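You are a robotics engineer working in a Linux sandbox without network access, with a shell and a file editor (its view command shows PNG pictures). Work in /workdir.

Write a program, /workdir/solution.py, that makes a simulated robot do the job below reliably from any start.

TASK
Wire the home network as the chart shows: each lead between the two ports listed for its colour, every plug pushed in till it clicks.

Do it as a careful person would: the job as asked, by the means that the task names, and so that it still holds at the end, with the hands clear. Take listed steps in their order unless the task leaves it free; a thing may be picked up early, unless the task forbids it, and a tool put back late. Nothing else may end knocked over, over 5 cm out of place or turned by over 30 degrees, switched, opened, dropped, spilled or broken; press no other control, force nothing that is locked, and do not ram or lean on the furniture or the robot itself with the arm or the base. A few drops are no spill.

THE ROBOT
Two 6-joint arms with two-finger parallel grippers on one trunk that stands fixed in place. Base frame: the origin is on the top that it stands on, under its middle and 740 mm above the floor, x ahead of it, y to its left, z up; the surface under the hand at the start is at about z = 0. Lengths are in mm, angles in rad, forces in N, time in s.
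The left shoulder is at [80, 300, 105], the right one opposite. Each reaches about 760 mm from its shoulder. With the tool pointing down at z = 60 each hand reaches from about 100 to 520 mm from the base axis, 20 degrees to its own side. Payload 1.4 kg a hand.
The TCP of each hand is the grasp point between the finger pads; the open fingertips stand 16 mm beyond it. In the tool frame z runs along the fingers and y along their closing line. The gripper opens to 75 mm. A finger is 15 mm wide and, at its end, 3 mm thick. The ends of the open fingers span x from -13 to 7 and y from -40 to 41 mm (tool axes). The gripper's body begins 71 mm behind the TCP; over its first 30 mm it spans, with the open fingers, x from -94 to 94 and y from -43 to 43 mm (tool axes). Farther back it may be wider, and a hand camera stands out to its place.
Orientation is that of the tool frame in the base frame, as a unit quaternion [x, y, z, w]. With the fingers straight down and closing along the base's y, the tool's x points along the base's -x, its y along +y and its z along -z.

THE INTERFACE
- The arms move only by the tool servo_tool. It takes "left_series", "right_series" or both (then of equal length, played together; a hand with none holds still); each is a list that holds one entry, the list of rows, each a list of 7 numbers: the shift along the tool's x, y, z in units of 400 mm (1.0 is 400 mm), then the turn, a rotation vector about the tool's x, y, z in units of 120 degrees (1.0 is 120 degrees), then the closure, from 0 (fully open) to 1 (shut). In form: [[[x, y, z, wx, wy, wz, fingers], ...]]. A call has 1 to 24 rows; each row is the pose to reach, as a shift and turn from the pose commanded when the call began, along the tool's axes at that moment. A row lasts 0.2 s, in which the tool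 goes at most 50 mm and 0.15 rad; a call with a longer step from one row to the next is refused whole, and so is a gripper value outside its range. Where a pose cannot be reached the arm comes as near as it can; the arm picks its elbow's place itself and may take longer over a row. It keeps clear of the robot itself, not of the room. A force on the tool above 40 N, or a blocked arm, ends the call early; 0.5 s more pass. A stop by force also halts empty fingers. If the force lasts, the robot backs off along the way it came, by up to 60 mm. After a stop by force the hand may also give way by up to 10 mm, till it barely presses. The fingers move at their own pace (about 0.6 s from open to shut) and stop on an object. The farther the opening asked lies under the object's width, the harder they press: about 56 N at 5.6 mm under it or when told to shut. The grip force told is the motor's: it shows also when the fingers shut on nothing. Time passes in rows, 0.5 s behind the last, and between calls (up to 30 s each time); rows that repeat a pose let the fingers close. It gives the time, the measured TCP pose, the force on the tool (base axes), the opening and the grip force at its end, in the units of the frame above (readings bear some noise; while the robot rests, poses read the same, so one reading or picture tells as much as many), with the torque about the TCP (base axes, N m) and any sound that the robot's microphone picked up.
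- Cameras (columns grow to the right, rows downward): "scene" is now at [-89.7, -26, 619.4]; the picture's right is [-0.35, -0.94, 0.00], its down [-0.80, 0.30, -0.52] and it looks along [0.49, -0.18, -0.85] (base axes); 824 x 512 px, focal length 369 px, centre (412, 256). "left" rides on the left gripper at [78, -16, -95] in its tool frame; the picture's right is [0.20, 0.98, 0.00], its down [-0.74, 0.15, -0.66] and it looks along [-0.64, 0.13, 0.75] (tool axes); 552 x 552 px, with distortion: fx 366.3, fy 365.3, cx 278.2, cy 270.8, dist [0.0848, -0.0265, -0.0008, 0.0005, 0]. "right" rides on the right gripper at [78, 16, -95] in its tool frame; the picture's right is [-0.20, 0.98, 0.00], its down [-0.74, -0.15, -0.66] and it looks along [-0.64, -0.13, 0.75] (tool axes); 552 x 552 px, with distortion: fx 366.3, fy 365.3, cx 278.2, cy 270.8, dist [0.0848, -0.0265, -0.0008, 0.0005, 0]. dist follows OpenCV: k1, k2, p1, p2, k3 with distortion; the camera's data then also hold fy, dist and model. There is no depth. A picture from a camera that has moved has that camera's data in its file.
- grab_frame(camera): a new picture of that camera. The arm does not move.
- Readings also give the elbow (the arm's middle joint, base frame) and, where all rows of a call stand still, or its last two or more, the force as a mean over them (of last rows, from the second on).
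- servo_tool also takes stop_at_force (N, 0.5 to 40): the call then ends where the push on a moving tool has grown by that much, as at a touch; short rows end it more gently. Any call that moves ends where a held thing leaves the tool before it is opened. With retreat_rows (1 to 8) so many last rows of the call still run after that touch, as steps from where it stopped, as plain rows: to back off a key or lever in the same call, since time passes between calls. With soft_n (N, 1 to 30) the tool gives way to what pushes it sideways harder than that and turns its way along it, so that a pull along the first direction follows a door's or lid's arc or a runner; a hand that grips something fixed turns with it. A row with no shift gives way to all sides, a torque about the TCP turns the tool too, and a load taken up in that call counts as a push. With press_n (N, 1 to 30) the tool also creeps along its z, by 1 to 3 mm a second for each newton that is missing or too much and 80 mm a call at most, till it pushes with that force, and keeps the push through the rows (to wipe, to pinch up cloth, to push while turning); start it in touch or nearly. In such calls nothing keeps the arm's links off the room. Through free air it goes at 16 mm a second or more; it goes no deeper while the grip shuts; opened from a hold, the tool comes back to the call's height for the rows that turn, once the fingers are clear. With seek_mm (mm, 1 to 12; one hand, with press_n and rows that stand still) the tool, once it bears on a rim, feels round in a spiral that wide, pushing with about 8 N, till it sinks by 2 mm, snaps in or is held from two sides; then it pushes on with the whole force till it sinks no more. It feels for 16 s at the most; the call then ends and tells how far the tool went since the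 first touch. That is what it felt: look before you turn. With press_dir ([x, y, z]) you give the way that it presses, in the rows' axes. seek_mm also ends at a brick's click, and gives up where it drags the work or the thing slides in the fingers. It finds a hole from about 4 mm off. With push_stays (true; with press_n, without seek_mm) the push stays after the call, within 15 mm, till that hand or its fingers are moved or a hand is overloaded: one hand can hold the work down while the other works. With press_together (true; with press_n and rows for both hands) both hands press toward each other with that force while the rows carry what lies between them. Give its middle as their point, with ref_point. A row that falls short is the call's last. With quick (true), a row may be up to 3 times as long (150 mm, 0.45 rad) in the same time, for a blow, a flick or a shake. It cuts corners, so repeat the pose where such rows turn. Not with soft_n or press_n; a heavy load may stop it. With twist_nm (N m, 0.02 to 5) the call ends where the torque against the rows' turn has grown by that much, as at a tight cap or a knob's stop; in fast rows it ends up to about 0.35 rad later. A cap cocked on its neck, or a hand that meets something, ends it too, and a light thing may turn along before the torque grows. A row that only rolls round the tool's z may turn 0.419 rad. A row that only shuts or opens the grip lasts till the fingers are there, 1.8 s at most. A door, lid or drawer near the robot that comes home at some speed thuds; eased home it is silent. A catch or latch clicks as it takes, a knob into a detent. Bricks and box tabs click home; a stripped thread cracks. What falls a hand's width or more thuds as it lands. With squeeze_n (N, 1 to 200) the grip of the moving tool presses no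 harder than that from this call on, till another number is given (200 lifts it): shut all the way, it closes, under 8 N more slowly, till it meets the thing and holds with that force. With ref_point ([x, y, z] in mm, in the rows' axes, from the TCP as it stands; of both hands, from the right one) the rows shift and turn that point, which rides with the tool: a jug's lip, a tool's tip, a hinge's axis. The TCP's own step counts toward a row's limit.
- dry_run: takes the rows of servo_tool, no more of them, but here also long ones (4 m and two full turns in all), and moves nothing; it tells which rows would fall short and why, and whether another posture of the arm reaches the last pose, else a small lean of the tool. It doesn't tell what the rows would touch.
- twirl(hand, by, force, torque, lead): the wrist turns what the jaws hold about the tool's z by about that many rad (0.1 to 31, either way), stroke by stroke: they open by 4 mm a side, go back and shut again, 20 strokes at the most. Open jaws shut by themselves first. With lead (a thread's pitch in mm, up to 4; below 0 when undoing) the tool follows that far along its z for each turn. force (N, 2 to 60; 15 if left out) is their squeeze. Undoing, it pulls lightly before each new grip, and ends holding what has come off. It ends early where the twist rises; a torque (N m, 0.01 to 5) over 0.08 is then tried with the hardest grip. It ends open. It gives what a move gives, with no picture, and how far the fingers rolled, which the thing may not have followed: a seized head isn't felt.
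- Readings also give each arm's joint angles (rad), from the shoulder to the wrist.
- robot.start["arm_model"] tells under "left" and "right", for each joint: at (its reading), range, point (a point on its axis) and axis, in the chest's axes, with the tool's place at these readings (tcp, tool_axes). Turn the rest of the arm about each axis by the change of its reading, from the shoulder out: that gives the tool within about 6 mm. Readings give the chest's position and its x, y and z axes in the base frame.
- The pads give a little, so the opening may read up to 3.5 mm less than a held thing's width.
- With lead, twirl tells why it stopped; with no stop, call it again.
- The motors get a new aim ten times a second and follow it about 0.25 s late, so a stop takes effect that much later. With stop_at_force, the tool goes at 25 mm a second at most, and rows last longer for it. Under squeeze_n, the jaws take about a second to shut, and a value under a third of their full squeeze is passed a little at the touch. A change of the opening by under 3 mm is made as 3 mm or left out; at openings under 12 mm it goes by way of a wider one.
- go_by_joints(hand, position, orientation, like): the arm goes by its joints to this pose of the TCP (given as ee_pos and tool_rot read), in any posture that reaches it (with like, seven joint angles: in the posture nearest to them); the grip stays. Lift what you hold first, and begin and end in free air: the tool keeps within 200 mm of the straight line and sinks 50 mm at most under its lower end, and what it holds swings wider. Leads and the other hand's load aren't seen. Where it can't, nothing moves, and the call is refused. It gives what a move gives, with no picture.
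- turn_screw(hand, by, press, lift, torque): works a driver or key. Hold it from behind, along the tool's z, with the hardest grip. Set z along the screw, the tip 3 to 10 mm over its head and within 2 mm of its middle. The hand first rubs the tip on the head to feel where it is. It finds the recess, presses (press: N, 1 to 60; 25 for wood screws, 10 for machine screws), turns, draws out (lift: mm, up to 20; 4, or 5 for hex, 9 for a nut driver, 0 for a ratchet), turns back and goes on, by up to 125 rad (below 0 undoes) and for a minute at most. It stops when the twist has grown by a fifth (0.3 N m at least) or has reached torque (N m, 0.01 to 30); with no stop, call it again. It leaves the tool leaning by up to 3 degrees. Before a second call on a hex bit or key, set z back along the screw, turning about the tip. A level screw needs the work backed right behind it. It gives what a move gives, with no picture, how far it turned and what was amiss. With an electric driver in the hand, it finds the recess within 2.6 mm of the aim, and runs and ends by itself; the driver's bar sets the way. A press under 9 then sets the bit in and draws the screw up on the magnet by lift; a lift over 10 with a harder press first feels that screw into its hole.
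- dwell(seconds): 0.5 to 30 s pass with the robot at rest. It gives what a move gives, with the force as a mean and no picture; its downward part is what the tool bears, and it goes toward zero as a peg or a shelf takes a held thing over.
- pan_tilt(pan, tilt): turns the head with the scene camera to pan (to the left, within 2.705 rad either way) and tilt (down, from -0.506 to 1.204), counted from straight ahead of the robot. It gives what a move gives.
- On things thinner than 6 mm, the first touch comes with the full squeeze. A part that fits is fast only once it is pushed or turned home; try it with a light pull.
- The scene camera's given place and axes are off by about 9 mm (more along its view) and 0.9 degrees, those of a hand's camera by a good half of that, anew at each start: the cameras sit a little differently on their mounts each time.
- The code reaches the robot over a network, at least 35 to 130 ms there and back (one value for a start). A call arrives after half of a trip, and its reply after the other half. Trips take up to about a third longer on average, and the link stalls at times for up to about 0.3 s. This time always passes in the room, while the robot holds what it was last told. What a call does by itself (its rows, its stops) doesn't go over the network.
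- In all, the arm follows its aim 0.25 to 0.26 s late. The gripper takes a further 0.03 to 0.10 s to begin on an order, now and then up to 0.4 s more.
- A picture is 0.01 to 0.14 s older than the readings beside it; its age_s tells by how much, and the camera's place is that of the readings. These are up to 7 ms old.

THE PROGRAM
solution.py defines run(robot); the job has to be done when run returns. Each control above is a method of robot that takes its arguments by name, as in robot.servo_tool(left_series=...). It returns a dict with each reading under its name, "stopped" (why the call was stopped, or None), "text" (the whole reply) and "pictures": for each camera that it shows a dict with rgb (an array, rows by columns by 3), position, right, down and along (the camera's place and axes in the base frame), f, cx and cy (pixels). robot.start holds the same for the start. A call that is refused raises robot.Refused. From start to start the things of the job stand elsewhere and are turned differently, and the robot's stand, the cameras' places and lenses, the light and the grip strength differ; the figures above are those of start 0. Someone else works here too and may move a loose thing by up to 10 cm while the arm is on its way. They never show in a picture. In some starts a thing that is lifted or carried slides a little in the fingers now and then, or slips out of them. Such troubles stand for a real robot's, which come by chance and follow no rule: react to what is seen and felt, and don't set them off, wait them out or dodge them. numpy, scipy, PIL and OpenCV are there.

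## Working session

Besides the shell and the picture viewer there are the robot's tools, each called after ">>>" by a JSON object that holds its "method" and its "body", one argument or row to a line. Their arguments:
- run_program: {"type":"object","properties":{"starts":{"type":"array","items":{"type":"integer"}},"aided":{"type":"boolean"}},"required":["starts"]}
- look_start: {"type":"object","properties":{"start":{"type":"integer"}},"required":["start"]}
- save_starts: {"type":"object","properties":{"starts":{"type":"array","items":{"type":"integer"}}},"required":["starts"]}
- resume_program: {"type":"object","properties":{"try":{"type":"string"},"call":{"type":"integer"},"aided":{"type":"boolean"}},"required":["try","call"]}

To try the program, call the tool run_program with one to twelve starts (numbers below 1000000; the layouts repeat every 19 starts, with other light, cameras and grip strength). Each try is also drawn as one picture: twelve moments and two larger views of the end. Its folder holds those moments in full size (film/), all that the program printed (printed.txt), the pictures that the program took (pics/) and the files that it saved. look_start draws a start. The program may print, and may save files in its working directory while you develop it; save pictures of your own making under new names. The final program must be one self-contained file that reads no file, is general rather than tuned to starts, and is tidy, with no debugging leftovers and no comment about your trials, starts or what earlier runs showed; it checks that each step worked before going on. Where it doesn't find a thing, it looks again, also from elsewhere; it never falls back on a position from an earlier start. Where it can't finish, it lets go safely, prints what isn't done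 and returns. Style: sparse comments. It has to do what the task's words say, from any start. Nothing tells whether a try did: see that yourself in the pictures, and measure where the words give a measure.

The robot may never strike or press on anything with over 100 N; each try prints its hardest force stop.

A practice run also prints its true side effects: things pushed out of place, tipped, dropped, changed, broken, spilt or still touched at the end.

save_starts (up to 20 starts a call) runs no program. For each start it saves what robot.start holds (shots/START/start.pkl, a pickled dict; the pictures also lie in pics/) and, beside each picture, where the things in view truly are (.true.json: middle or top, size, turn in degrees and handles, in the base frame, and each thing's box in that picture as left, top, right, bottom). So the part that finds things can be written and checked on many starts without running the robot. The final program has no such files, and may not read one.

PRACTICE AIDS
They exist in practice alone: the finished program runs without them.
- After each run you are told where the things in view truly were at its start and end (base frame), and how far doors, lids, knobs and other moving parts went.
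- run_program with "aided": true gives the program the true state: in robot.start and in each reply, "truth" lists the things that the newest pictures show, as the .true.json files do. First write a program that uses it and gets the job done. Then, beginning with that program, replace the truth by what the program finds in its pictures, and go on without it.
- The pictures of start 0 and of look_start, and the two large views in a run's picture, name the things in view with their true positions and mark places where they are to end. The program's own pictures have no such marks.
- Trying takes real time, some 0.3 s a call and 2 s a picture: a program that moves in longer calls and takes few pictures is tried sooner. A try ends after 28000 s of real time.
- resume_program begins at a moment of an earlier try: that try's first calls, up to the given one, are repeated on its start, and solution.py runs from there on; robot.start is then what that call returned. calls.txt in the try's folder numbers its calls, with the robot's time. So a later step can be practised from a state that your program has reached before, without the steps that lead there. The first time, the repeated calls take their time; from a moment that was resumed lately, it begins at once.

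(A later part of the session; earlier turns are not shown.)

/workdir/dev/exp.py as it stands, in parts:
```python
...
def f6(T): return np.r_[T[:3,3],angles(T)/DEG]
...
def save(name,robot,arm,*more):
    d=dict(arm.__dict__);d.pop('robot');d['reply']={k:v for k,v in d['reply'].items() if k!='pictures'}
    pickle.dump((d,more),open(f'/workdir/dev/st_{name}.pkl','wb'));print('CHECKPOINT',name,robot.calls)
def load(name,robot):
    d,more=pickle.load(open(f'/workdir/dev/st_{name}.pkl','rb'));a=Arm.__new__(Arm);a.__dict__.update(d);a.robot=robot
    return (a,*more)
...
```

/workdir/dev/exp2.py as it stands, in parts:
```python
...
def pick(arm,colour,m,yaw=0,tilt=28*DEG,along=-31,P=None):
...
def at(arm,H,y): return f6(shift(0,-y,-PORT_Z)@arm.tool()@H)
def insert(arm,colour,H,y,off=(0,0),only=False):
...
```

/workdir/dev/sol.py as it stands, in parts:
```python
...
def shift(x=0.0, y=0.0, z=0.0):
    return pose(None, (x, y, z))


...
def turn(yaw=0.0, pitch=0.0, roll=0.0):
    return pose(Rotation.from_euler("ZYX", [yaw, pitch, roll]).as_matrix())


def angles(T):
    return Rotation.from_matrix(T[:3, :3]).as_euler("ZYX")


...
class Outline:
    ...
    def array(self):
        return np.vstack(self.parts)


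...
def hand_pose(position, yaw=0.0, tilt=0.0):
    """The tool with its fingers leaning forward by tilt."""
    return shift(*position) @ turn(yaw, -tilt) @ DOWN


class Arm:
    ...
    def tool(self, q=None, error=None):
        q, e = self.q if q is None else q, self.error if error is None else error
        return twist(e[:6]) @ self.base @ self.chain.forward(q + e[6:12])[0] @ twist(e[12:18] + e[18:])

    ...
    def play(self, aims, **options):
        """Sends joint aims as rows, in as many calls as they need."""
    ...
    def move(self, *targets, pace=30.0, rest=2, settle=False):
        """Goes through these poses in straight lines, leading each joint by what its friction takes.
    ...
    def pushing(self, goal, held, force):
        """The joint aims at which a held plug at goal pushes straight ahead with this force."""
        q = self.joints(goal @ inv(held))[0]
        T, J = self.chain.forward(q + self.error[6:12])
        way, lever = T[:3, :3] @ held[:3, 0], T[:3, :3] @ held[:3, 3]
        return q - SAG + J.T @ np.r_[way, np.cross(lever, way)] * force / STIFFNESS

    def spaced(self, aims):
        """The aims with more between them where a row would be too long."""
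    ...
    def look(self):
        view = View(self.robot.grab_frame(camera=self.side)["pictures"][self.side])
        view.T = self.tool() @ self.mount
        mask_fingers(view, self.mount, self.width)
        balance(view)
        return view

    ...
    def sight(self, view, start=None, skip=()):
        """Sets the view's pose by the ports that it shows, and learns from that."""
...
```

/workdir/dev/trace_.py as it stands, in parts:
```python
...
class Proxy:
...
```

```bash
cd /workdir; cat > solution.py <<'E'
import sys
sys.path.insert(0,'/workdir/dev')
from exp2 import *
def run(robot):
    robot=Proxy(robot)
    arm,H,base=load('b',robot)
    def shot(): robot.grab_frame(camera='scene')
    def carry_to(H,y,z=27.5):
        P=arm.tool()@H
        arm.move(shift(P[0,3]-3,P[1,3],z)@turn(angles(P)[0])@inv(H),shift(-20,y,z)@inv(H),pace=15,rest=0)
    carry_to(H,78);H=insert(arm,'red',H,78);shot()
    H=pick(arm,'red',np.array([-40,170,6]))
    carry_to(H,-46.8,60);shot();H=insert(arm,'red',H,-46.8,(2,-1.5));shot()
    H=pick(arm,'yellow',np.array([-80,310,6]))
    carry_to(H,289.8);H=insert(arm,'yellow',H,289.8,(-2,2));shot()
    H=pick(arm,'yellow',np.array([-40,260,6]))
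    carry_to(H,46.8,50);shot();H=insert(arm,'yellow',H,46.8,(2,2));shot()
    arm.opening=70
    for y in (250,120,0):
        arm.move(hand_pose((-60,y,130),0,10*DEG));arm.look()
    arm.move(hand_pose((-100,380,160),0,25*DEG));shot()
E
```

```text
(no output)
```

>>> {"method": "resume_program", "body": {
  "try": "018_start0",
  "call": 17
}}

```text
start 0: the program ran to its end; ended at 237 s after 123 calls; force stops 0; side effects: none; picture: runs/019_start0/film.png
truly, at the start (base frame, mm): red patch lead middle [334.0, 148.0, 3.0]; red plug middle [429.0, 173.0, 6.0], turned -87.0 degrees; red plug middle [431.0, 133.0, 6.0], turned -87.0 degrees; yellow patch lead middle [327.0, 272.0, 3.0]; yellow plug middle [419.0, 305.0, 6.0], turned -83.0 degrees; yellow plug middle [424.0, 265.0, 6.0], turned -83.0 degrees; green patch lead middle [349.0, -147.0, 3.0]; green plug middle [441.0, -82.0, 6.0], turned -65.0 degrees; green plug middle [458.0, -118.0, 6.0], turned -65.0 degrees; orange patch lead middle [284.0, 70.0, 3.0]; orange plug middle [396.0, 84.0, 6.0], turned -93.0 degrees; orange plug middle [394.0, 44.0, 6.0], turned -93.0 degrees; blue patch lead middle [275.0, 3.0, 3.0]; blue plug middle [388.0, 8.0, 6.0], turned -98.0 degrees; blue plug middle [383.0, -32.0, 6.0], turned -98.0 degrees; pink patch lead middle [210.0, -282.0, 3.0]
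truly, at the end (base frame, mm): red patch lead middle [378.0, 65.0, 14.0]; red plug middle [446.0, -3.0, 9.0], turned -131.0 degrees; red plug middle [474.0, 71.0, 28.0], turned -89.0 degrees; yellow patch lead middle [360.0, 84.0, 11.0]; yellow plug middle [426.0, 179.0, 6.0], turned -48.0 degrees; yellow plug middle [465.0, 43.0, 9.0], turned -94.0 degrees; green patch lead middle [349.0, -147.0, 3.0]; green plug middle [441.0, -82.0, 6.0], turned -65.0 degrees; green plug middle [458.0, -118.0, 6.0], turned -65.0 degrees; orange patch lead middle [284.0, 70.0, 3.0]; orange plug middle [396.0, 84.0, 6.0], turned -93.0 degrees; orange plug middle [394.0, 44.0, 6.0], turned -94.0 degrees; blue patch lead middle [275.0, 3.0, 3.0]; blue plug middle [388.0, 8.0, 6.0], turned -98.0 degrees; blue plug middle [383.0, -32.0, 6.0], turned -98.0 degrees; pink patch lead middle [210.0, -282.0, 3.0]
ft hand): the arm was blocked; the commanded pose is now the measured one
98 home [ 0.7   2.76 -2.24 -0.    2.51  0.54] lead 0.87 F [-4.7, -0.2, -0.1] [  2.   6.  -9. -46.  -3.   4.] {'stopped': None, 'stops so far': 3}
sight True
[(np.float32(0.97), array([ -0.72, 292.85,   6.  ,  -1.5 ,   0.  ,   0.  ])), (np.float32(0.8), array([  0.01, 270.16,   6.  ,   6.45,   0.  ,   0.  ]))]
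[ -1.47 269.92   6.28   6.77  -0.6   -0.64] 57 57
108 plug True [ -1.68 269.95   6.08   6.96  -0.21   0.86] 51 52 sd [0.42 0.07 0.22 0.58 0.4  0.2 ] in tool [-14.19  -0.62  39.57]
down err [-4.08 -0.16  0.64  0.11 -0.81 -0.13] 1.3536518930181494
width 12.9 56.2
112 plug True [ -1.93 269.95   5.88   6.89  -0.08   1.12] 29 33 sd [0.44 0.09 0.21 0.81 0.34 0.24] in tool [-20.11   0.06  25.29]
117 held True [-4.36 44.28 26.65 -0.55 -1.41  1.01] 32 33 sd [0.42 0.08 0.21 0.79 0.45 0.24] in tool [ 20.19   0.04 -25.34  -0.25  28.34   1.59] w 12.9 model [-4.39 44.52 26.71]
 search 0 (2, 2) [ 0.7   5.01  3.76 -0.3  -0.11  0.76] [-6.9, 2.1, 0.6]
120 missed [-0.97  3.97  3.25 -0.49 -0.1   0.76] lead -0.91 F [-6.9, 2.1, 0.6] [-17.   1. -25. -96.  35.  10.] {'stopped': None, 'stops so far': 3}
 search 1 (2, 2) [ 0.03  2.34  4.34 -0.38 -0.38  0.37] [-9.1, 3.8, -0.7]
124 missed [-1.01  1.54  4.25 -0.59 -0.32  0.36] lead -0.93 F [-9.1, 3.8, -0.7] [-17.  11. -33. -90.  38.   9.] {'stopped': None, 'stops so far': 3}
 search 2 (2, 2) [-0.62  3.43  1.59 -0.45 -0.14  0.67] [-10.5, 3.7, -0.7]
128 missed [-0.98  3.4   1.63 -0.46 -0.12  0.66] lead -0.92 F [-10.5, 3.7, -0.7] [-17.   8. -37. -89.  37.  12.] {'stopped': None, 'stops so far': 3}
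 search 3 (2, 2) [-0.76  2.53  3.78 -0.54 -0.28  0.42] [-10.7, 4.3, -2.2]
132 missed [-0.98  2.15  3.64 -0.55 -0.27  0.37] lead -0.90 F [-10.7, 4.3, -2.2] [-18.  12. -37. -89.  39.  12.] {'stopped': None, 'stops so far': 3}
 push 14 [ 1.28  5.39  3.32  0.78 -1.67  0.56] [-13.9, 0.6, -0.5] [ -40.   -7.  -57. -233.   99.    4.]  None
 push 20 [ 3.54  6.28  3.89  0.51 -0.77  1.02] [-20.9, 0.1, 0.9] [ -63.   -8.  -73. -368.  152.    4.]  None
 push 24 [ 4.4   6.54  4.19  0.59 -0.49  0.91] [-23.6, 0.3, 1.6] [ -76.   -8.  -87. -448.  190.    1.]  None
 push 28 [-0.97  4.47  2.38 -0.09  0.57  0.84] [0.0, -0.6, -0.1] [0. 0. 0. 0. 0. 0.]  stopped in row 6 (left hand): the arm was blocked; the commanded pose is now the measured one
140 home [-0.99  4.3   1.68 -0.45  1.73  1.23] lead -0.82 F [-6.9, 2.6, -0.6] [ -9.  21. -24. -39.   0.   3.] {'stopped': None, 'stops so far': 4}
```

```bash
cd /workdir; cut -c1-175 runs/019_start0/printed.txt | head -72 | sed 's/in tool.*//; s/stopped in row.*(left hand)//; s/{.stopped.*//'
```

```text
3 held True [-8.53 74.42 27.47  0.2  -0.7   0.46] 27 29 sd [0.43 0.1  0.23 0.92 0.46 0.23] 
 search 0 (0, 0) [ 1.11  0.34  5.29  0.22 -0.19 -0.07] [-7.1, 2.1, 0.4]
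6 missed [-0.42 -0.9   4.72 -0.03 -0.15 -0.12] lead -0.41 F [-7.1, 2.1, 0.4] [ -16.    4.  -17. -106.   38.   -4.] 
 search 1 (0, 0) [ 2.97  0.69  0.81  0.09 -0.47 -0.03] [-8.4, 3.3, -3.3]
 push 14 [ 7.43  1.34  1.93 -0.32 -0.86  0.43] [-9.3, -1.9, 1.0] [ -39.  -13.  -50. -258.  103.   13.]  None
 push 20 [11.72  2.41  2.33 -0.32 -0.92  0.69] [-22.7, 1.5, -2.3] [ -56.  -17.  -70. -376.  146.   14.]  None
 push 24 [14.07  2.76  2.94 -0.14 -0.75  0.98] [-20.5, -1.6, 0.2] [ -70.  -20.  -79. -464.  172.   10.]  None
 push 28 [ 9.01  0.61  0.86 -0.83  0.15  0.98] [1.8, -0.9, -2.8] [0. 0. 0. 0. 0. 0.]  : the arm was blocked; the commanded pose is now the measured
15 home [ 8.5  -0.15  0.22 -0.95  0.38  1.02] lead 8.62 F [-1.0, -0.2, 0.1] [ -7.   2.  -6. -12.  -7.  12.] 
sight True
[(np.float32(1.0), array([-34.95, 189.64,   6.  ,  32.33,   0.  ,   0.  ]))]
[-35.09 190.04   6.38  32.66  -0.93  -0.06] 50 60
25 plug True [-35.09 189.88   5.99  32.76  -0.29   1.96] 48 52 sd [0.38 0.08 0.22 0.7  0.39 0.21] 
down err [-5.34 -2.43  0.28  0.53 -0.84 -0.77] 2.2562598425168012
width 12.9 56.2
30 plug True [-34.05 188.54   5.96  32.93  -0.25   0.41] 35 36 sd [0.51 0.09 0.22 0.84 0.37 0.25] 
35 held True [ -0.25 -46.28  29.75   0.5   -1.63  -0.95] 33 36 sd [0.38 0.08 0.21 0.72 0.35 0.27] 
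 search 0 (2, -1.5) [ 2.49  6.37  1.78  0.3  -0.    0.34] [-13.2, 7.5, -3.8]
38 missed [ 0.23  4.54  1.21 -0.04 -0.    0.45] lead 0.24 F [-13.2, 7.5, -3.8] [-17.   2. -18. -90.  49.   1.] 
 search 1 (2, -1.5) [1.25 3.67 3.18 0.05 0.12 0.5 ] [-4.5, -2.0, 1.9]
42 missed [ 0.21  2.51  2.8  -0.06  0.17  0.58] lead 0.22 F [-4.5, -2.0, 1.9] [-20.   1. -15. -94.  49.   3.] 
 search 2 (2, -1.5) [ 0.77  5.31  1.88 -0.    0.41  0.86] [-12.1, 7.4, -3.7]
46 missed [ 0.15  4.73  1.92 -0.1   0.41  0.88] lead 0.19 F [-12.1, 7.4, -3.7] [ -18.   -2.  -13. -100.   49.    6.] 
 search 3 (2, -1.5) [0.39 4.95 4.46 0.1  0.13 0.8 ] [-8.3, 0.9, -0.7]
50 missed [ 0.2   4.43  4.48 -0.    0.13  0.81] lead 0.21 F [-8.3, 0.9, -0.7] [ -21.    4.  -15. -101.   45.    3.] 
 push 14 [ 3.23  6.52  1.88  1.05 -0.8   0.17] [-13.4, 0.2, -1.7] [ -50.   -7.  -43. -215.  137.   -2.]  None
 push 20 [ 5.32  7.62  2.32  0.96 -0.17  0.59] [-28.3, 8.7, -3.8] [ -82.   -2.  -65. -329.  200.   -6.]  None
 push 24 [6.39 8.57 2.83 0.99 0.11 0.76] [-30.3, 5.3, -3.3] [ -99.   -6.  -69. -405.  243.   -7.]  None
 push 28 [0.76 5.5  1.62 0.13 0.94 0.43] [0.0, -0.7, -1.0] [0. 0. 0. 0. 0. 0.]  : the arm was blocked; the commanded pose is now the measured one
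58 home [ 0.04  5.15  1.2  -0.72  2.1   1.73] lead 0.26 F [-11.5, 6.4, -2.5] [ -8.   8.  -8. -51.   7.   4.] 
sight True
[(np.float32(1.0), array([-39.51, 275.69,   6.  ,   6.4 ,   0.  ,   0.  ])), (np.float32(1.0), array([-44.4 , 315.9 ,   6.  ,   7.09,   0.  ,   0.  ]))]
[-46.7  315.64   6.29   7.27  -0.47   0.37] 60 60
68 plug True [-46.64 315.73   6.16   6.97  -0.42   0.24] 51 52 sd [0.39 0.06 0.21 0.55 0.37 0.18] 
down err [-6.05  0.58 -1.38 -0.34 -1.01  0.  ] 4.0577669503255365
width 12.9 55.8
72 plug True [-46.75 316.98   6.06   6.68  -0.29   0.44] 34 36 sd [0.51 0.1  0.21 0.83 0.35 0.31] 
76 held True [ -1.32 293.6   33.49   0.2   -0.87   0.54] 36 36 sd [0.39 0.08 0.21 0.72 0.37 0.23] 
 search 0 (-2, 2) [ 1.72  2.98  7.39  0.08 -0.25  0.83] [-8.1, 0.5, 0.0]
79 missed [ 0.97  2.82  6.71 -0.1  -0.22  0.85] lead 0.99 F [-8.1, 0.5, 0.0] [   5.    3.  -19. -123.   -6.   11.] 
 search 1 (-2, 2) [ 1.49  4.05  5.94 -0.   -0.19  0.55] [-8.8, -0.1, -1.4]
83 missed [ 0.49  2.61  5.61 -0.12 -0.2   0.39] lead 0.52 F [-8.8, -0.1, -1.4] [   5.    4.  -17. -127.   -1.   10.] 
 search 2 (-2, 2) [ 1.22  4.02  4.83 -0.09  0.15  0.57] [-7.9, 0.1, -1.2]
87 missed [ 0.38  3.21  4.47 -0.16  0.14  0.41] lead 0.40 F [-7.9, 0.1, -1.2] [   5.   -1.  -13. -132.   -0.   12.] 
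 search 3 (-2, 2) [ 0.81  3.16  4.47 -0.08 -0.03  0.68] [-8.8, 0.9, -0.3]
91 missed [ 0.54  3.3   4.4  -0.05 -0.02  0.53] lead 0.55 F [-8.8, 0.9, -0.3] [   2.    2.  -20. -125.   -4.    9.] 
 push 14 [ 2.93  3.85  7.27  0.13 -1.31  0.52] [-14.2, 0.0, -0.3] [   2.  -15.  -46. -308.    5.    8.]  None
 push 20 [ 4.39  4.18  7.77  0.08 -0.    0.74] [-19.2, 0.4, 1.8] [  -1.  -15.  -66. -476.    7.    9.]  None
 push 24 [ 0.02  3.42  5.61 -0.21  1.23  0.63] [-0.8, 0.1, -0.1] [0. 0. 0. 0. 0. 0.]  : the arm was blocked; the commanded pose is now the measured
98 home [ 0.7   2.76 -2.24 -0.    2.51  0.54] lead 0.87 F [-4.7, -0.2, -0.1] [  2.   6.  -9. -46.  -3.   4.] 
sight True
[(np.float32(0.97), array([ -0.72, 292.85,   6.  ,  -1.5 ,   0.  ,   0.  ])), (np.float32(0.8), array([  0.01, 270.16,   6.  ,   6.45,   0.  ,   0.  ]))]
[ -1.47 269.92   6.28   6.77  -0.6   -0.64] 57 57
108 plug True [ -1.68 269.95   6.08   6.96  -0.21   0.86] 51 52 sd [0.42 0.07 0.22 0.58 0.4  0.2 ] 
down err [-4.08 -0.16  0.64  0.11 -0.81 -0.13] 1.3536518930181494
width 12.9 56.2
112 plug True [ -1.93 269.95   5.88   6.89  -0.08   1.12] 29 33 sd [0.44 0.09 0.21 0.81 0.34 0.24] 
117 held True [-4.36 44.28 26.65 -0.55 -1.41  1.01] 32 33 sd [0.42 0.08 0.21 0.79 0.45 0.24] 
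 search 0 (2, 2) [ 0.7   5.01  3.76 -0.3  -0.11  0.76] [-6.9, 2.1, 0.6]
120 missed [-0.97  3.97  3.25 -0.49 -0.1   0.76] lead -0.91 F [-6.9, 2.1, 0.6] [-17.   1. -25. -96.  35.  10.] 
 search 1 (2, 2) [ 0.03  2.34  4.34 -0.38 -0.38  0.37] [-9.1, 3.8, -0.7]
124 missed [-1.01  1.54  4.25 -0.59 -0.32  0.36] lead -0.93 F [-9.1, 3.8, -0.7] [-17.  11. -33. -90.  38.   9.] 
 search 2 (2, 2) [-0.62  3.43  1.59 -0.45 -0.14  0.67] [-10.5, 3.7, -0.7]
128 missed [-0.98  3.4   1.63 -0.46 -0.12  0.66] lead -0.92 F [-10.5, 3.7, -0.7] [-17.   8. -37. -89.  37.  12.] 
 search 3 (2, 2) [-0.76  2.53  3.78 -0.54 -0.28  0.42] [-10.7, 4.3, -2.2]
132 missed [-0.98  2.15  3.64 -0.55 -0.27  0.37] lead -0.90 F [-10.7, 4.3, -2.2] [-18.  12. -37. -89.  39.  12.] 
 push 14 [ 1.28  5.39  3.32  0.78 -1.67  0.56] [-13.9, 0.6, -0.5] [ -40.   -7.  -57. -233.   99.    4.]  None
 push 20 [ 3.54  6.28  3.89  0.51 -0.77  1.02] [-20.9, 0.1, 0.9] [ -63.   -8.  -73. -368.  152.    4.]  None
 push 24 [ 4.4   6.54  4.19  0.59 -0.49  0.91] [-23.6, 0.3, 1.6] [ -76.   -8.  -87. -448.  190.    1.]  None
 push 28 [-0.97  4.47  2.38 -0.09  0.57  0.84] [0.0, -0.6, -0.1] [0. 0. 0. 0. 0. 0.]  : the arm was blocked; the commanded pose is now the measured
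140 home [-0.99  4.3   1.68 -0.45  1.73  1.23] lead -0.82 F [-6.9, 2.6, -0.6] [ -9.  21. -24. -39.   0.   3.] 
```

```bash
cd /workdir; cat > dev/trace_.py <<'E'
import pickle,time,sys,glob,numpy as np
np.set_printoptions(precision=2,suppress=True,linewidth=220)
class Handover(BaseException): pass
def entries(run):
    f=open(glob.glob(f'/workdir/runs/{run}*')[0]+'/log.pkl','rb')
    try:
        while 1: yield pickle.load(f)
    except (EOFError,pickle.UnpicklingError): return
def unpack(r):
    import cv2
    if r.get('pictures'): r={**r,'pictures':{c:{**p,'rgb':cv2.imdecode(p['rgb'],1) if p['rgb'].ndim<3 else p['rgb']} for c,p in r['pictures'].items()}}
    return r
class Proxy:
    """replay=(run,n): the first n calls are answered from that run's log; stop=True raises Handover after them."""
    def __init__(s,robot,replay=None,stop=False,out='log.pkl'):
        s._r=robot; s.Refused=robot.Refused if robot else ZeroDivisionError; s.calls=0; s.n=0; s.upto=0; s.stop=stop; s.off=0
        if replay:
            s.src=entries(replay[0]); s.start=next(s.src)[2]; s.upto=replay[1]
        else: s.start=robot.start
        s.f=open(out,'wb'); s.put(('start',None,s.start))
    def put(s,e):
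        pickle.dump(e,s.f); s.f.flush(); s.n+=1
    def __getattr__(s,name):
        def call(**kw):
            if s.calls<s.upto:
                e=next(s.src)
                while e[0] in('plug','note'): e=next(s.src)
                if e[0]!=name: raise SystemExit(f'REPLAY DIVERGED at call {s.calls+1}: {e[0]} vs {name}')
                if e[1]!=kw and not s.off: s.off=1; print('REPLAY ARGS DIFFER at call',s.calls+1)
                s.calls+=1; s.put(e)
                if 'refused' in e[2]: raise s.Refused(e[2]['refused'])
                s.last=unpack(e[2]); return s.last
            if s.stop:
                s.stop=False; print('HANDOVER'); raise Handover()
            s.calls+=1
            try: r=getattr(s._r,name)(**kw)
            except s.Refused as x: s.put((name,kw,{'refused':str(x)})); raise
            s.last=r
            rr={k:v for k,v in r.items() if k not in('truth',)}
            if rr.get('pictures'):
                import cv2
                rr['pictures']={c:{**p,'rgb':cv2.imencode('.png',p['rgb'],[cv2.IMWRITE_PNG_COMPRESSION,1])[1]} for c,p in r['pictures'].items()}
            s.put((name,kw,rr))
            return r
        return call
E
cat > dev/mk_c.py <<'E'
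from exp2 import *
from trace_ import Handover
robot=Proxy(None,('019',7),True,'/tmp/log.pkl')
arm,H,base=load('b',robot)
P=arm.tool()@H
arm.move(shift(P[0,3]-3,P[1,3],27.5)@turn(angles(P)[0])@inv(H),shift(-20,78,27.5)@inv(H),pace=15,rest=0)
import exp2
old=exp2.see_held
def sh(*a):
    global H
    r=old(*a);H=r[2];return r
exp2.see_held=sh
aims=[];op=arm.play
try: insert(arm,'red',H,78)
except Handover: pass
save('c',robot,arm,H,78.)
E
cd dev; python3 mk_c.py | cut -c1-100; cd ..; cat > solution.py <<'E'
import sys
sys.path.insert(0,'/workdir/dev')
from exp2 import *
def run(robot):
    robot=Proxy(robot)
    arm,H,y=load('c',robot);arm.heard=''
    for F in (8,11,14,17,19,21,23,24.5):
        p=at(arm,H,y);g=shift(min(p[0],12),y,PORT_Z+.5)
        rows=[arm.pushing(g,H,F-1.5)]+[arm.pushing(g,H,F)+SHAKE*1.6*(-1)**i for i in range(12)]+[arm.pushing(g,H,F)]
        ok=arm.play(arm.spaced(rows));p=at(arm,H,y)
        e,d=arm.error.copy(),arm.doubt.copy()
        v=arm.look();arm.sight(v);arm.error,arm.doubt=e,d
        print(F,p,f6(shift(0,-y,-PORT_Z)@v.T@inv(arm.mount)@H),arm.reply['left_mean force'],np.round((arm.aim-arm.q)*1000),arm.heard,not ok)
        if arm.heard or not ok:break
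E
```

```text
3 held True [-8.53 74.42 27.47  0.2  -0.7   0.46] 27 29 sd [0.43 0.1  0.23 0.92 0.46 0.23] in tool [
 search 0 (0, 0) [ 1.11  0.34  5.29  0.22 -0.19 -0.07] [-7.1, 2.1, 0.4]
6 missed [-0.42 -0.9   4.72 -0.03 -0.15 -0.12] lead -0.41 F [-7.1, 2.1, 0.4] [ -16.    4.  -17. -106
 search 1 (0, 0) [ 2.97  0.69  0.81  0.09 -0.47 -0.03] [-8.4, 3.3, -3.3]
HANDOVER
CHECKPOINT c 7
```

>>> {"method": "resume_program", "body": {
  "try": "019_start0",
  "call": 24
}}

```text
start 0: the program crashed; ended at 43 s after 2 calls; force stops 0; side effects: net red lead b is still touched; picture: runs/020_start0/film.png
truly, at the start (base frame, mm): red patch lead middle [334.0, 148.0, 3.0]; red plug middle [429.0, 173.0, 6.0], turned -87.0 degrees; red plug middle [431.0, 133.0, 6.0], turned -87.0 degrees; yellow patch lead middle [327.0, 272.0, 3.0]; yellow plug middle [419.0, 305.0, 6.0], turned -83.0 degrees; yellow plug middle [424.0, 265.0, 6.0], turned -83.0 degrees; green patch lead middle [349.0, -147.0, 3.0]; green plug middle [441.0, -82.0, 6.0], turned -65.0 degrees; green plug middle [458.0, -118.0, 6.0], turned -65.0 degrees; orange patch lead middle [284.0, 70.0, 3.0]; orange plug middle [396.0, 84.0, 6.0], turned -93.0 degrees; orange plug middle [394.0, 44.0, 6.0], turned -93.0 degrees; blue patch lead middle [275.0, 3.0, 3.0]; blue plug middle [388.0, 8.0, 6.0], turned -98.0 degrees; blue plug middle [383.0, -32.0, 6.0], turned -98.0 degrees; pink patch lead middle [210.0, -282.0, 3.0]
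truly, at the end (base frame, mm): red patch lead middle [362.0, 92.0, 12.0]; red plug middle [434.0, 169.0, 6.0], turned -59.0 degrees; red plug middle [468.0, 71.0, 28.0], turned -90.0 degrees; yellow patch lead middle [327.0, 272.0, 3.0]; yellow plug middle [419.0, 305.0, 6.0], turned -83.0 degrees; yellow plug middle [424.0, 265.0, 6.0], turned -83.0 degrees; green patch lead middle [349.0, -147.0, 3.0]; green plug middle [441.0, -82.0, 6.0], turned -65.0 degrees; green plug middle [458.0, -118.0, 6.0], turned -65.0 degrees; orange patch lead middle [284.0, 70.0, 3.0]; orange plug middle [396.0, 84.0, 6.0], turned -93.0 degrees; orange plug middle [394.0, 44.0, 6.0], turned -93.0 degrees; blue patch lead middle [275.0, 3.0, 3.0]; blue plug middle [388.0, 8.0, 6.0], turned -98.0 degrees; blue plug middle [383.0, -32.0, 6.0], turned -98.0 degrees; pink patch lead middle [210.0, -282.0, 3.0]
Traceback (most recent call last):
  File "solution.py", line 13, in run
    print(F,p,f6(shift(0,-y,-PORT_Z)@v.T@inv(arm.mount)@H),arm.reply['left_mean force'],np.round((arm.aim-arm.q)*1000),arm.heard,not ok)
                                                           ~~~~~~~~~^^^^^^^^^^^^^^^^^^^
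KeyError: 'left_mean force'
```

```bash
cd /workdir; sed -i "s/left_mean force/left_ft_force/" solution.py
```

```text
(no output)
```

>>> {"method": "resume_program", "body": {
  "try": "019_start0",
  "call": 24
}}

```text
start 0: the program ran to its end; ended at 68 s after 16 calls; force stops 0; side effects: net red lead b is still touched; picture: runs/021_start0/film.png
truly, at the start (base frame, mm): red patch lead middle [334.0, 148.0, 3.0]; red plug middle [429.0, 173.0, 6.0], turned -87.0 degrees; red plug middle [431.0, 133.0, 6.0], turned -87.0 degrees; yellow patch lead middle [327.0, 272.0, 3.0]; yellow plug middle [419.0, 305.0, 6.0], turned -83.0 degrees; yellow plug middle [424.0, 265.0, 6.0], turned -83.0 degrees; green patch lead middle [349.0, -147.0, 3.0]; green plug middle [441.0, -82.0, 6.0], turned -65.0 degrees; green plug middle [458.0, -118.0, 6.0], turned -65.0 degrees; orange patch lead middle [284.0, 70.0, 3.0]; orange plug middle [396.0, 84.0, 6.0], turned -93.0 degrees; orange plug middle [394.0, 44.0, 6.0], turned -93.0 degrees; blue patch lead middle [275.0, 3.0, 3.0]; blue plug middle [388.0, 8.0, 6.0], turned -98.0 degrees; blue plug middle [383.0, -32.0, 6.0], turned -98.0 degrees; pink patch lead middle [210.0, -282.0, 3.0]
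truly, at the end (base frame, mm): red patch lead middle [364.0, 92.0, 12.0]; red plug middle [434.0, 170.0, 6.0], turned -58.0 degrees; red plug middle [471.0, 72.0, 29.0], turned -91.0 degrees; yellow patch lead middle [327.0, 272.0, 3.0]; yellow plug middle [419.0, 305.0, 6.0], turned -83.0 degrees; yellow plug middle [424.0, 265.0, 6.0], turned -83.0 degrees; green patch lead middle [349.0, -147.0, 3.0]; green plug middle [441.0, -82.0, 6.0], turned -65.0 degrees; green plug middle [458.0, -118.0, 6.0], turned -65.0 degrees; orange patch lead middle [284.0, 70.0, 3.0]; orange plug middle [396.0, 84.0, 6.0], turned -93.0 degrees; orange plug middle [394.0, 44.0, 6.0], turned -93.0 degrees; blue patch lead middle [275.0, 3.0, 3.0]; blue plug middle [388.0, 8.0, 6.0], turned -98.0 degrees; blue plug middle [383.0, -32.0, 6.0], turned -98.0 degrees; pink patch lead middle [210.0, -282.0, 3.0]
8 [ 3.75  0.86  1.42  0.15 -0.35  0.18] [ 2.45 -0.05  0.4  -0.07 -0.27  0.15] [-8.7, 1.6, -2.3] [ -23.   -7.  -31. -151.   58.   -0.]  False
11 [ 4.76  1.32  1.5   0.26 -0.46  0.1 ] [ 2.47 -0.05  0.39 -0.03 -0.36  0.11] [-11.4, 0.6, -0.7] [ -31.   -7.  -44. -205.   82.   -1.]  False
14 [ 5.7   1.55  1.82  0.34 -0.55  0.11] [ 2.48 -0.06  0.39 -0.05 -0.41  0.11] [-14.3, 0.8, -0.4] [ -40.   -8.  -56. -262.  104.   -2.]  False
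17 [ 6.32  1.9   2.2   0.42 -0.55  0.09] [ 6.32  1.91  2.2   0.42 -0.55  0.09] [-18.7, 3.4, -2.6] [ -48.   -9.  -68. -320.  128.   -4.]  False
19 [ 7.01  2.48  2.39  0.52 -0.51  0.26] [ 7.02  2.49  2.39  0.52 -0.51  0.26] [-19.7, 2.3, 0.2] [ -54.  -11.  -71. -363.  141.   -4.]  False
21 [ 7.52  2.68  2.5   0.56 -0.54  0.26] [ 7.53  2.69  2.5   0.56 -0.54  0.26] [-22.5, 2.5, -1.3] [ -60.  -12.  -80. -401.  157.   -5.]  False
23 [ 9.81  2.88  3.05  0.19 -0.88  0.3 ] [ 9.84  2.91  3.06  0.2  -0.88  0.3 ] [-23.5, 2.6, -4.4] [ -64.  -13.  -87. -433.  173.    4.]  False
24.5 [11.26  2.87  3.01  0.07 -0.99  0.47] [11.28  2.89  3.01  0.07 -0.99  0.47] [-27.3, 3.6, -2.9] [ -70.  -11.  -97. -459.  181.    6.]  False
```

```bash
cd /workdir; ls; ls dev src runs; wc -l src/*; cat dev/build.sh; cat src/a_geom.py
```

```text
dev
pics
runs
shots
solution.py
src
start0
v
dev:
__pycache__
an1.py
an10.py
an2.py
an3.pkl
an3.py
an4.py
an5.py
an6.py
an7.py
an8.py
an9.py
ba.pkl
ba.py
ba2.py
base.py
build.sh
cam.py
exp.py
exp2.py
fing.py
mk_c.py
mont.py
ov.py
pl.py
reach.py
rect.py
rows.pkl
sheet.py
sheet2.py
sol.py
st_a.pkl
st_b.pkl
st_c.pkl
state.pkl
trace_.py
view.py

runs:
002_start1
003_start0
004_start0
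005_start0
006_start0
007_start0
008_start0
009_start0
010_start0
011_start0
012_start0
013_start0
014_start0
015_start0
016_start0
016_start1
016_start2
016_start3
017_start0
017_start1
017_start2
018_start0
019_start0
020_start0
021_start0

src:
a_geom.py
b_edges.py
c_fingers.py
d_plugs.py
e_kin.py
f_arm.py
  143 src/a_geom.py
  181 src/b_edges.py
   58 src/c_fingers.py
  206 src/d_plugs.py
   39 src/e_kin.py
  149 src/f_arm.py
  776 total
cd /workdir; cat src/*.py > dev/sol.py
"""Wires the home network: nine leads, each between the two ports that the chart lists.

Lengths are in mm. Poses are 4x4 matrices. The row frame stands on the table under the middle
of the switch's face: x into the devices, y to the left, z up. A plug's frame is at the tip of
its nose: x the way it points, z toward its latch.
"""
import cv2
import numpy as np
from scipy.ndimage import gaussian_filter1d
from scipy.spatial.transform import Rotation

CHART = {
    "red": ("modem LAN", "firewall WAN"),
    "yellow": ("firewall LAN", "switch 1"),
    "green": ("switch 3", "panel B"),
    "orange": ("switch 4", "panel A"),
    "blue": ("switch 5", "panel D"),
    "pink": ("switch 6", "panel E"),
    "purple": ("switch 7", "panel C"),
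    "teal": ("switch 8", "server LAN"),
    "black": ("server USB", "backup USB"),
}

# The equipment: each port's y, and each device's left and right y, height and colour.
PORTS = {
    "modem LAN": 289.8, "firewall WAN": 215.4, "firewall LAN": 179.1,
    **{f"switch {i + 1}": 109.2 - 31.2 * i for i in range(8)},
    **{f"panel {c}": -173.0 - 31.2 * i for i, c in enumerate("ABCDE")},
    "server LAN": -360.8, "server USB": -397.1, "backup USB": -467.8,
}
DEVICES = {
    "modem": (323.0, 256.0, 55.0, (215, 215, 215)),
    "firewall": (246.0, 148.0, 55.0, (190, 35, 35)),
    "switch": (137.0, -137.0, 55.0, (30, 70, 160)),
    "panel": (-148.0, -323.0, 55.0, (30, 30, 32)),
    "server": (-333.0, -425.0, 85.0, (115, 120, 128)),
    "backup": (-435.0, -501.0, 55.0, (200, 200, 205)),
}
PORT_Z = 27.5
PORT_FRAME = (18.7, 16.8)
PORT_HOLE = {False: (13.0, 9.0), True: (13.1, 5.5)}

DEVICE_DEPTH = 96.0

DEG = np.pi / 180


def unit(v):
    v = np.asarray(v, float)
    return v / np.maximum(np.linalg.norm(v, axis=-1, keepdims=True), 1e-12)


def pose(rot=None, pos=(0, 0, 0)):
    T = np.eye(4)
    if rot is not None:
        T[:3, :3] = rot
    T[:3, 3] = pos
    return T


def shift(x=0.0, y=0.0, z=0.0):
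    return pose(None, (x, y, z))


def twist(v):
    """The pose of a six-vector: shift, then rotation vector."""
    return pose(cv2.Rodrigues(np.asarray(v[3:6], float))[0], v[:3])


def untwist(T):
    return np.r_[T[:3, 3], Rotation.from_matrix(T[:3, :3]).as_rotvec()]


def turn(yaw=0.0, pitch=0.0, roll=0.0):
    return pose(Rotation.from_euler("ZYX", [yaw, pitch, roll]).as_matrix())


def angles(T):
    return Rotation.from_matrix(T[:3, :3]).as_euler("ZYX")


def inv(T):
    return pose(T[:3, :3].T, -T[:3, :3].T @ T[:3, 3])


def carry(T, points):
    return np.asarray(points, float) @ T[:3, :3].T + T[:3, 3]


def wrap(a):
    return (a + np.pi) % (2 * np.pi) - np.pi


def sample(image, uv):
    flat = np.asarray(uv, np.float32).reshape(-1, uv.shape[-2], 2)
    out = cv2.remap(image, flat, None, cv2.INTER_LINEAR, borderMode=cv2.BORDER_REPLICATE)
    return out.reshape(uv.shape[:-1] + image.shape[2:])


class View:
    """A picture, turned upright, with its lens and the camera's pose in the frame in use."""

    def __init__(self, picture):
        self.rgb = np.asarray(picture["rgb"])
        self.size = np.array(self.rgb.shape[1::-1])
        self.focal = np.array([picture["f"], picture.get("fy", picture["f"])], float)
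        self.centre = np.array([picture["cx"], picture["cy"]], float)
        self.dist = np.array(picture.get("dist", np.zeros(5)), float)
        axes = np.array([picture["right"], picture["down"], picture["along"]], float).T
        self.on_hand = "dist" in picture
        if self.on_hand:
            self.rgb = self.rgb[::-1, ::-1]
            self.centre = self.size - 1 - self.centre
            self.dist = self.dist * [1, 1, -1, -1, 1]
            axes = axes * [-1, -1, 1]
        self.rgb = np.ascontiguousarray(self.rgb, np.float32)
        self.told = pose(Rotation.from_matrix(axes).as_matrix(), picture["position"])
        self.T = self.told
        self.hand = np.zeros(self.rgb.shape[:2], np.uint8)

    def pixels(self, X):
        depth = np.maximum(X[..., 2], 1.0)
        x, y = X[..., 0] / depth, X[..., 1] / depth
        k1, k2, p1, p2, k3 = self.dist
        r2 = np.minimum(x * x + y * y, 1.6)
        gain = 1 + r2 * (k1 + r2 * (k2 + r2 * k3))
        u = x * gain + 2 * p1 * x * y + p2 * (r2 + 2 * x * x)
        v = y * gain + 2 * p2 * x * y + p1 * (r2 + 2 * y * y)
        return np.stack([u, v], -1) * self.focal + self.centre

    def project(self, points):
        return self.pixels(carry(inv(self.T), points))

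    def on_plane(self, uv, z):
        K = np.array([[self.focal[0], 0, self.centre[0]], [0, self.focal[1], self.centre[1]], [0, 0, 1]])
        xy = cv2.undistortPoints(np.asarray(uv, float).reshape(-1, 1, 2), K, self.dist)[:, 0]
        rays = np.c_[xy, np.ones(len(xy))] @ self.T[:3, :3].T
        return self.T[:3, 3] + rays * ((z - self.T[2, 3]) / np.minimum(rays[:, 2], -1e-3))[:, None]

    def shows(self, uv, margin=3):
        inside = ((uv > margin) & (uv < self.size - 1 - margin)).all(-1)
        at = np.clip(np.round(uv), 0, self.size - 1).astype(int)
        return inside & (self.hand[at[..., 1], at[..., 0]] == 0)
```

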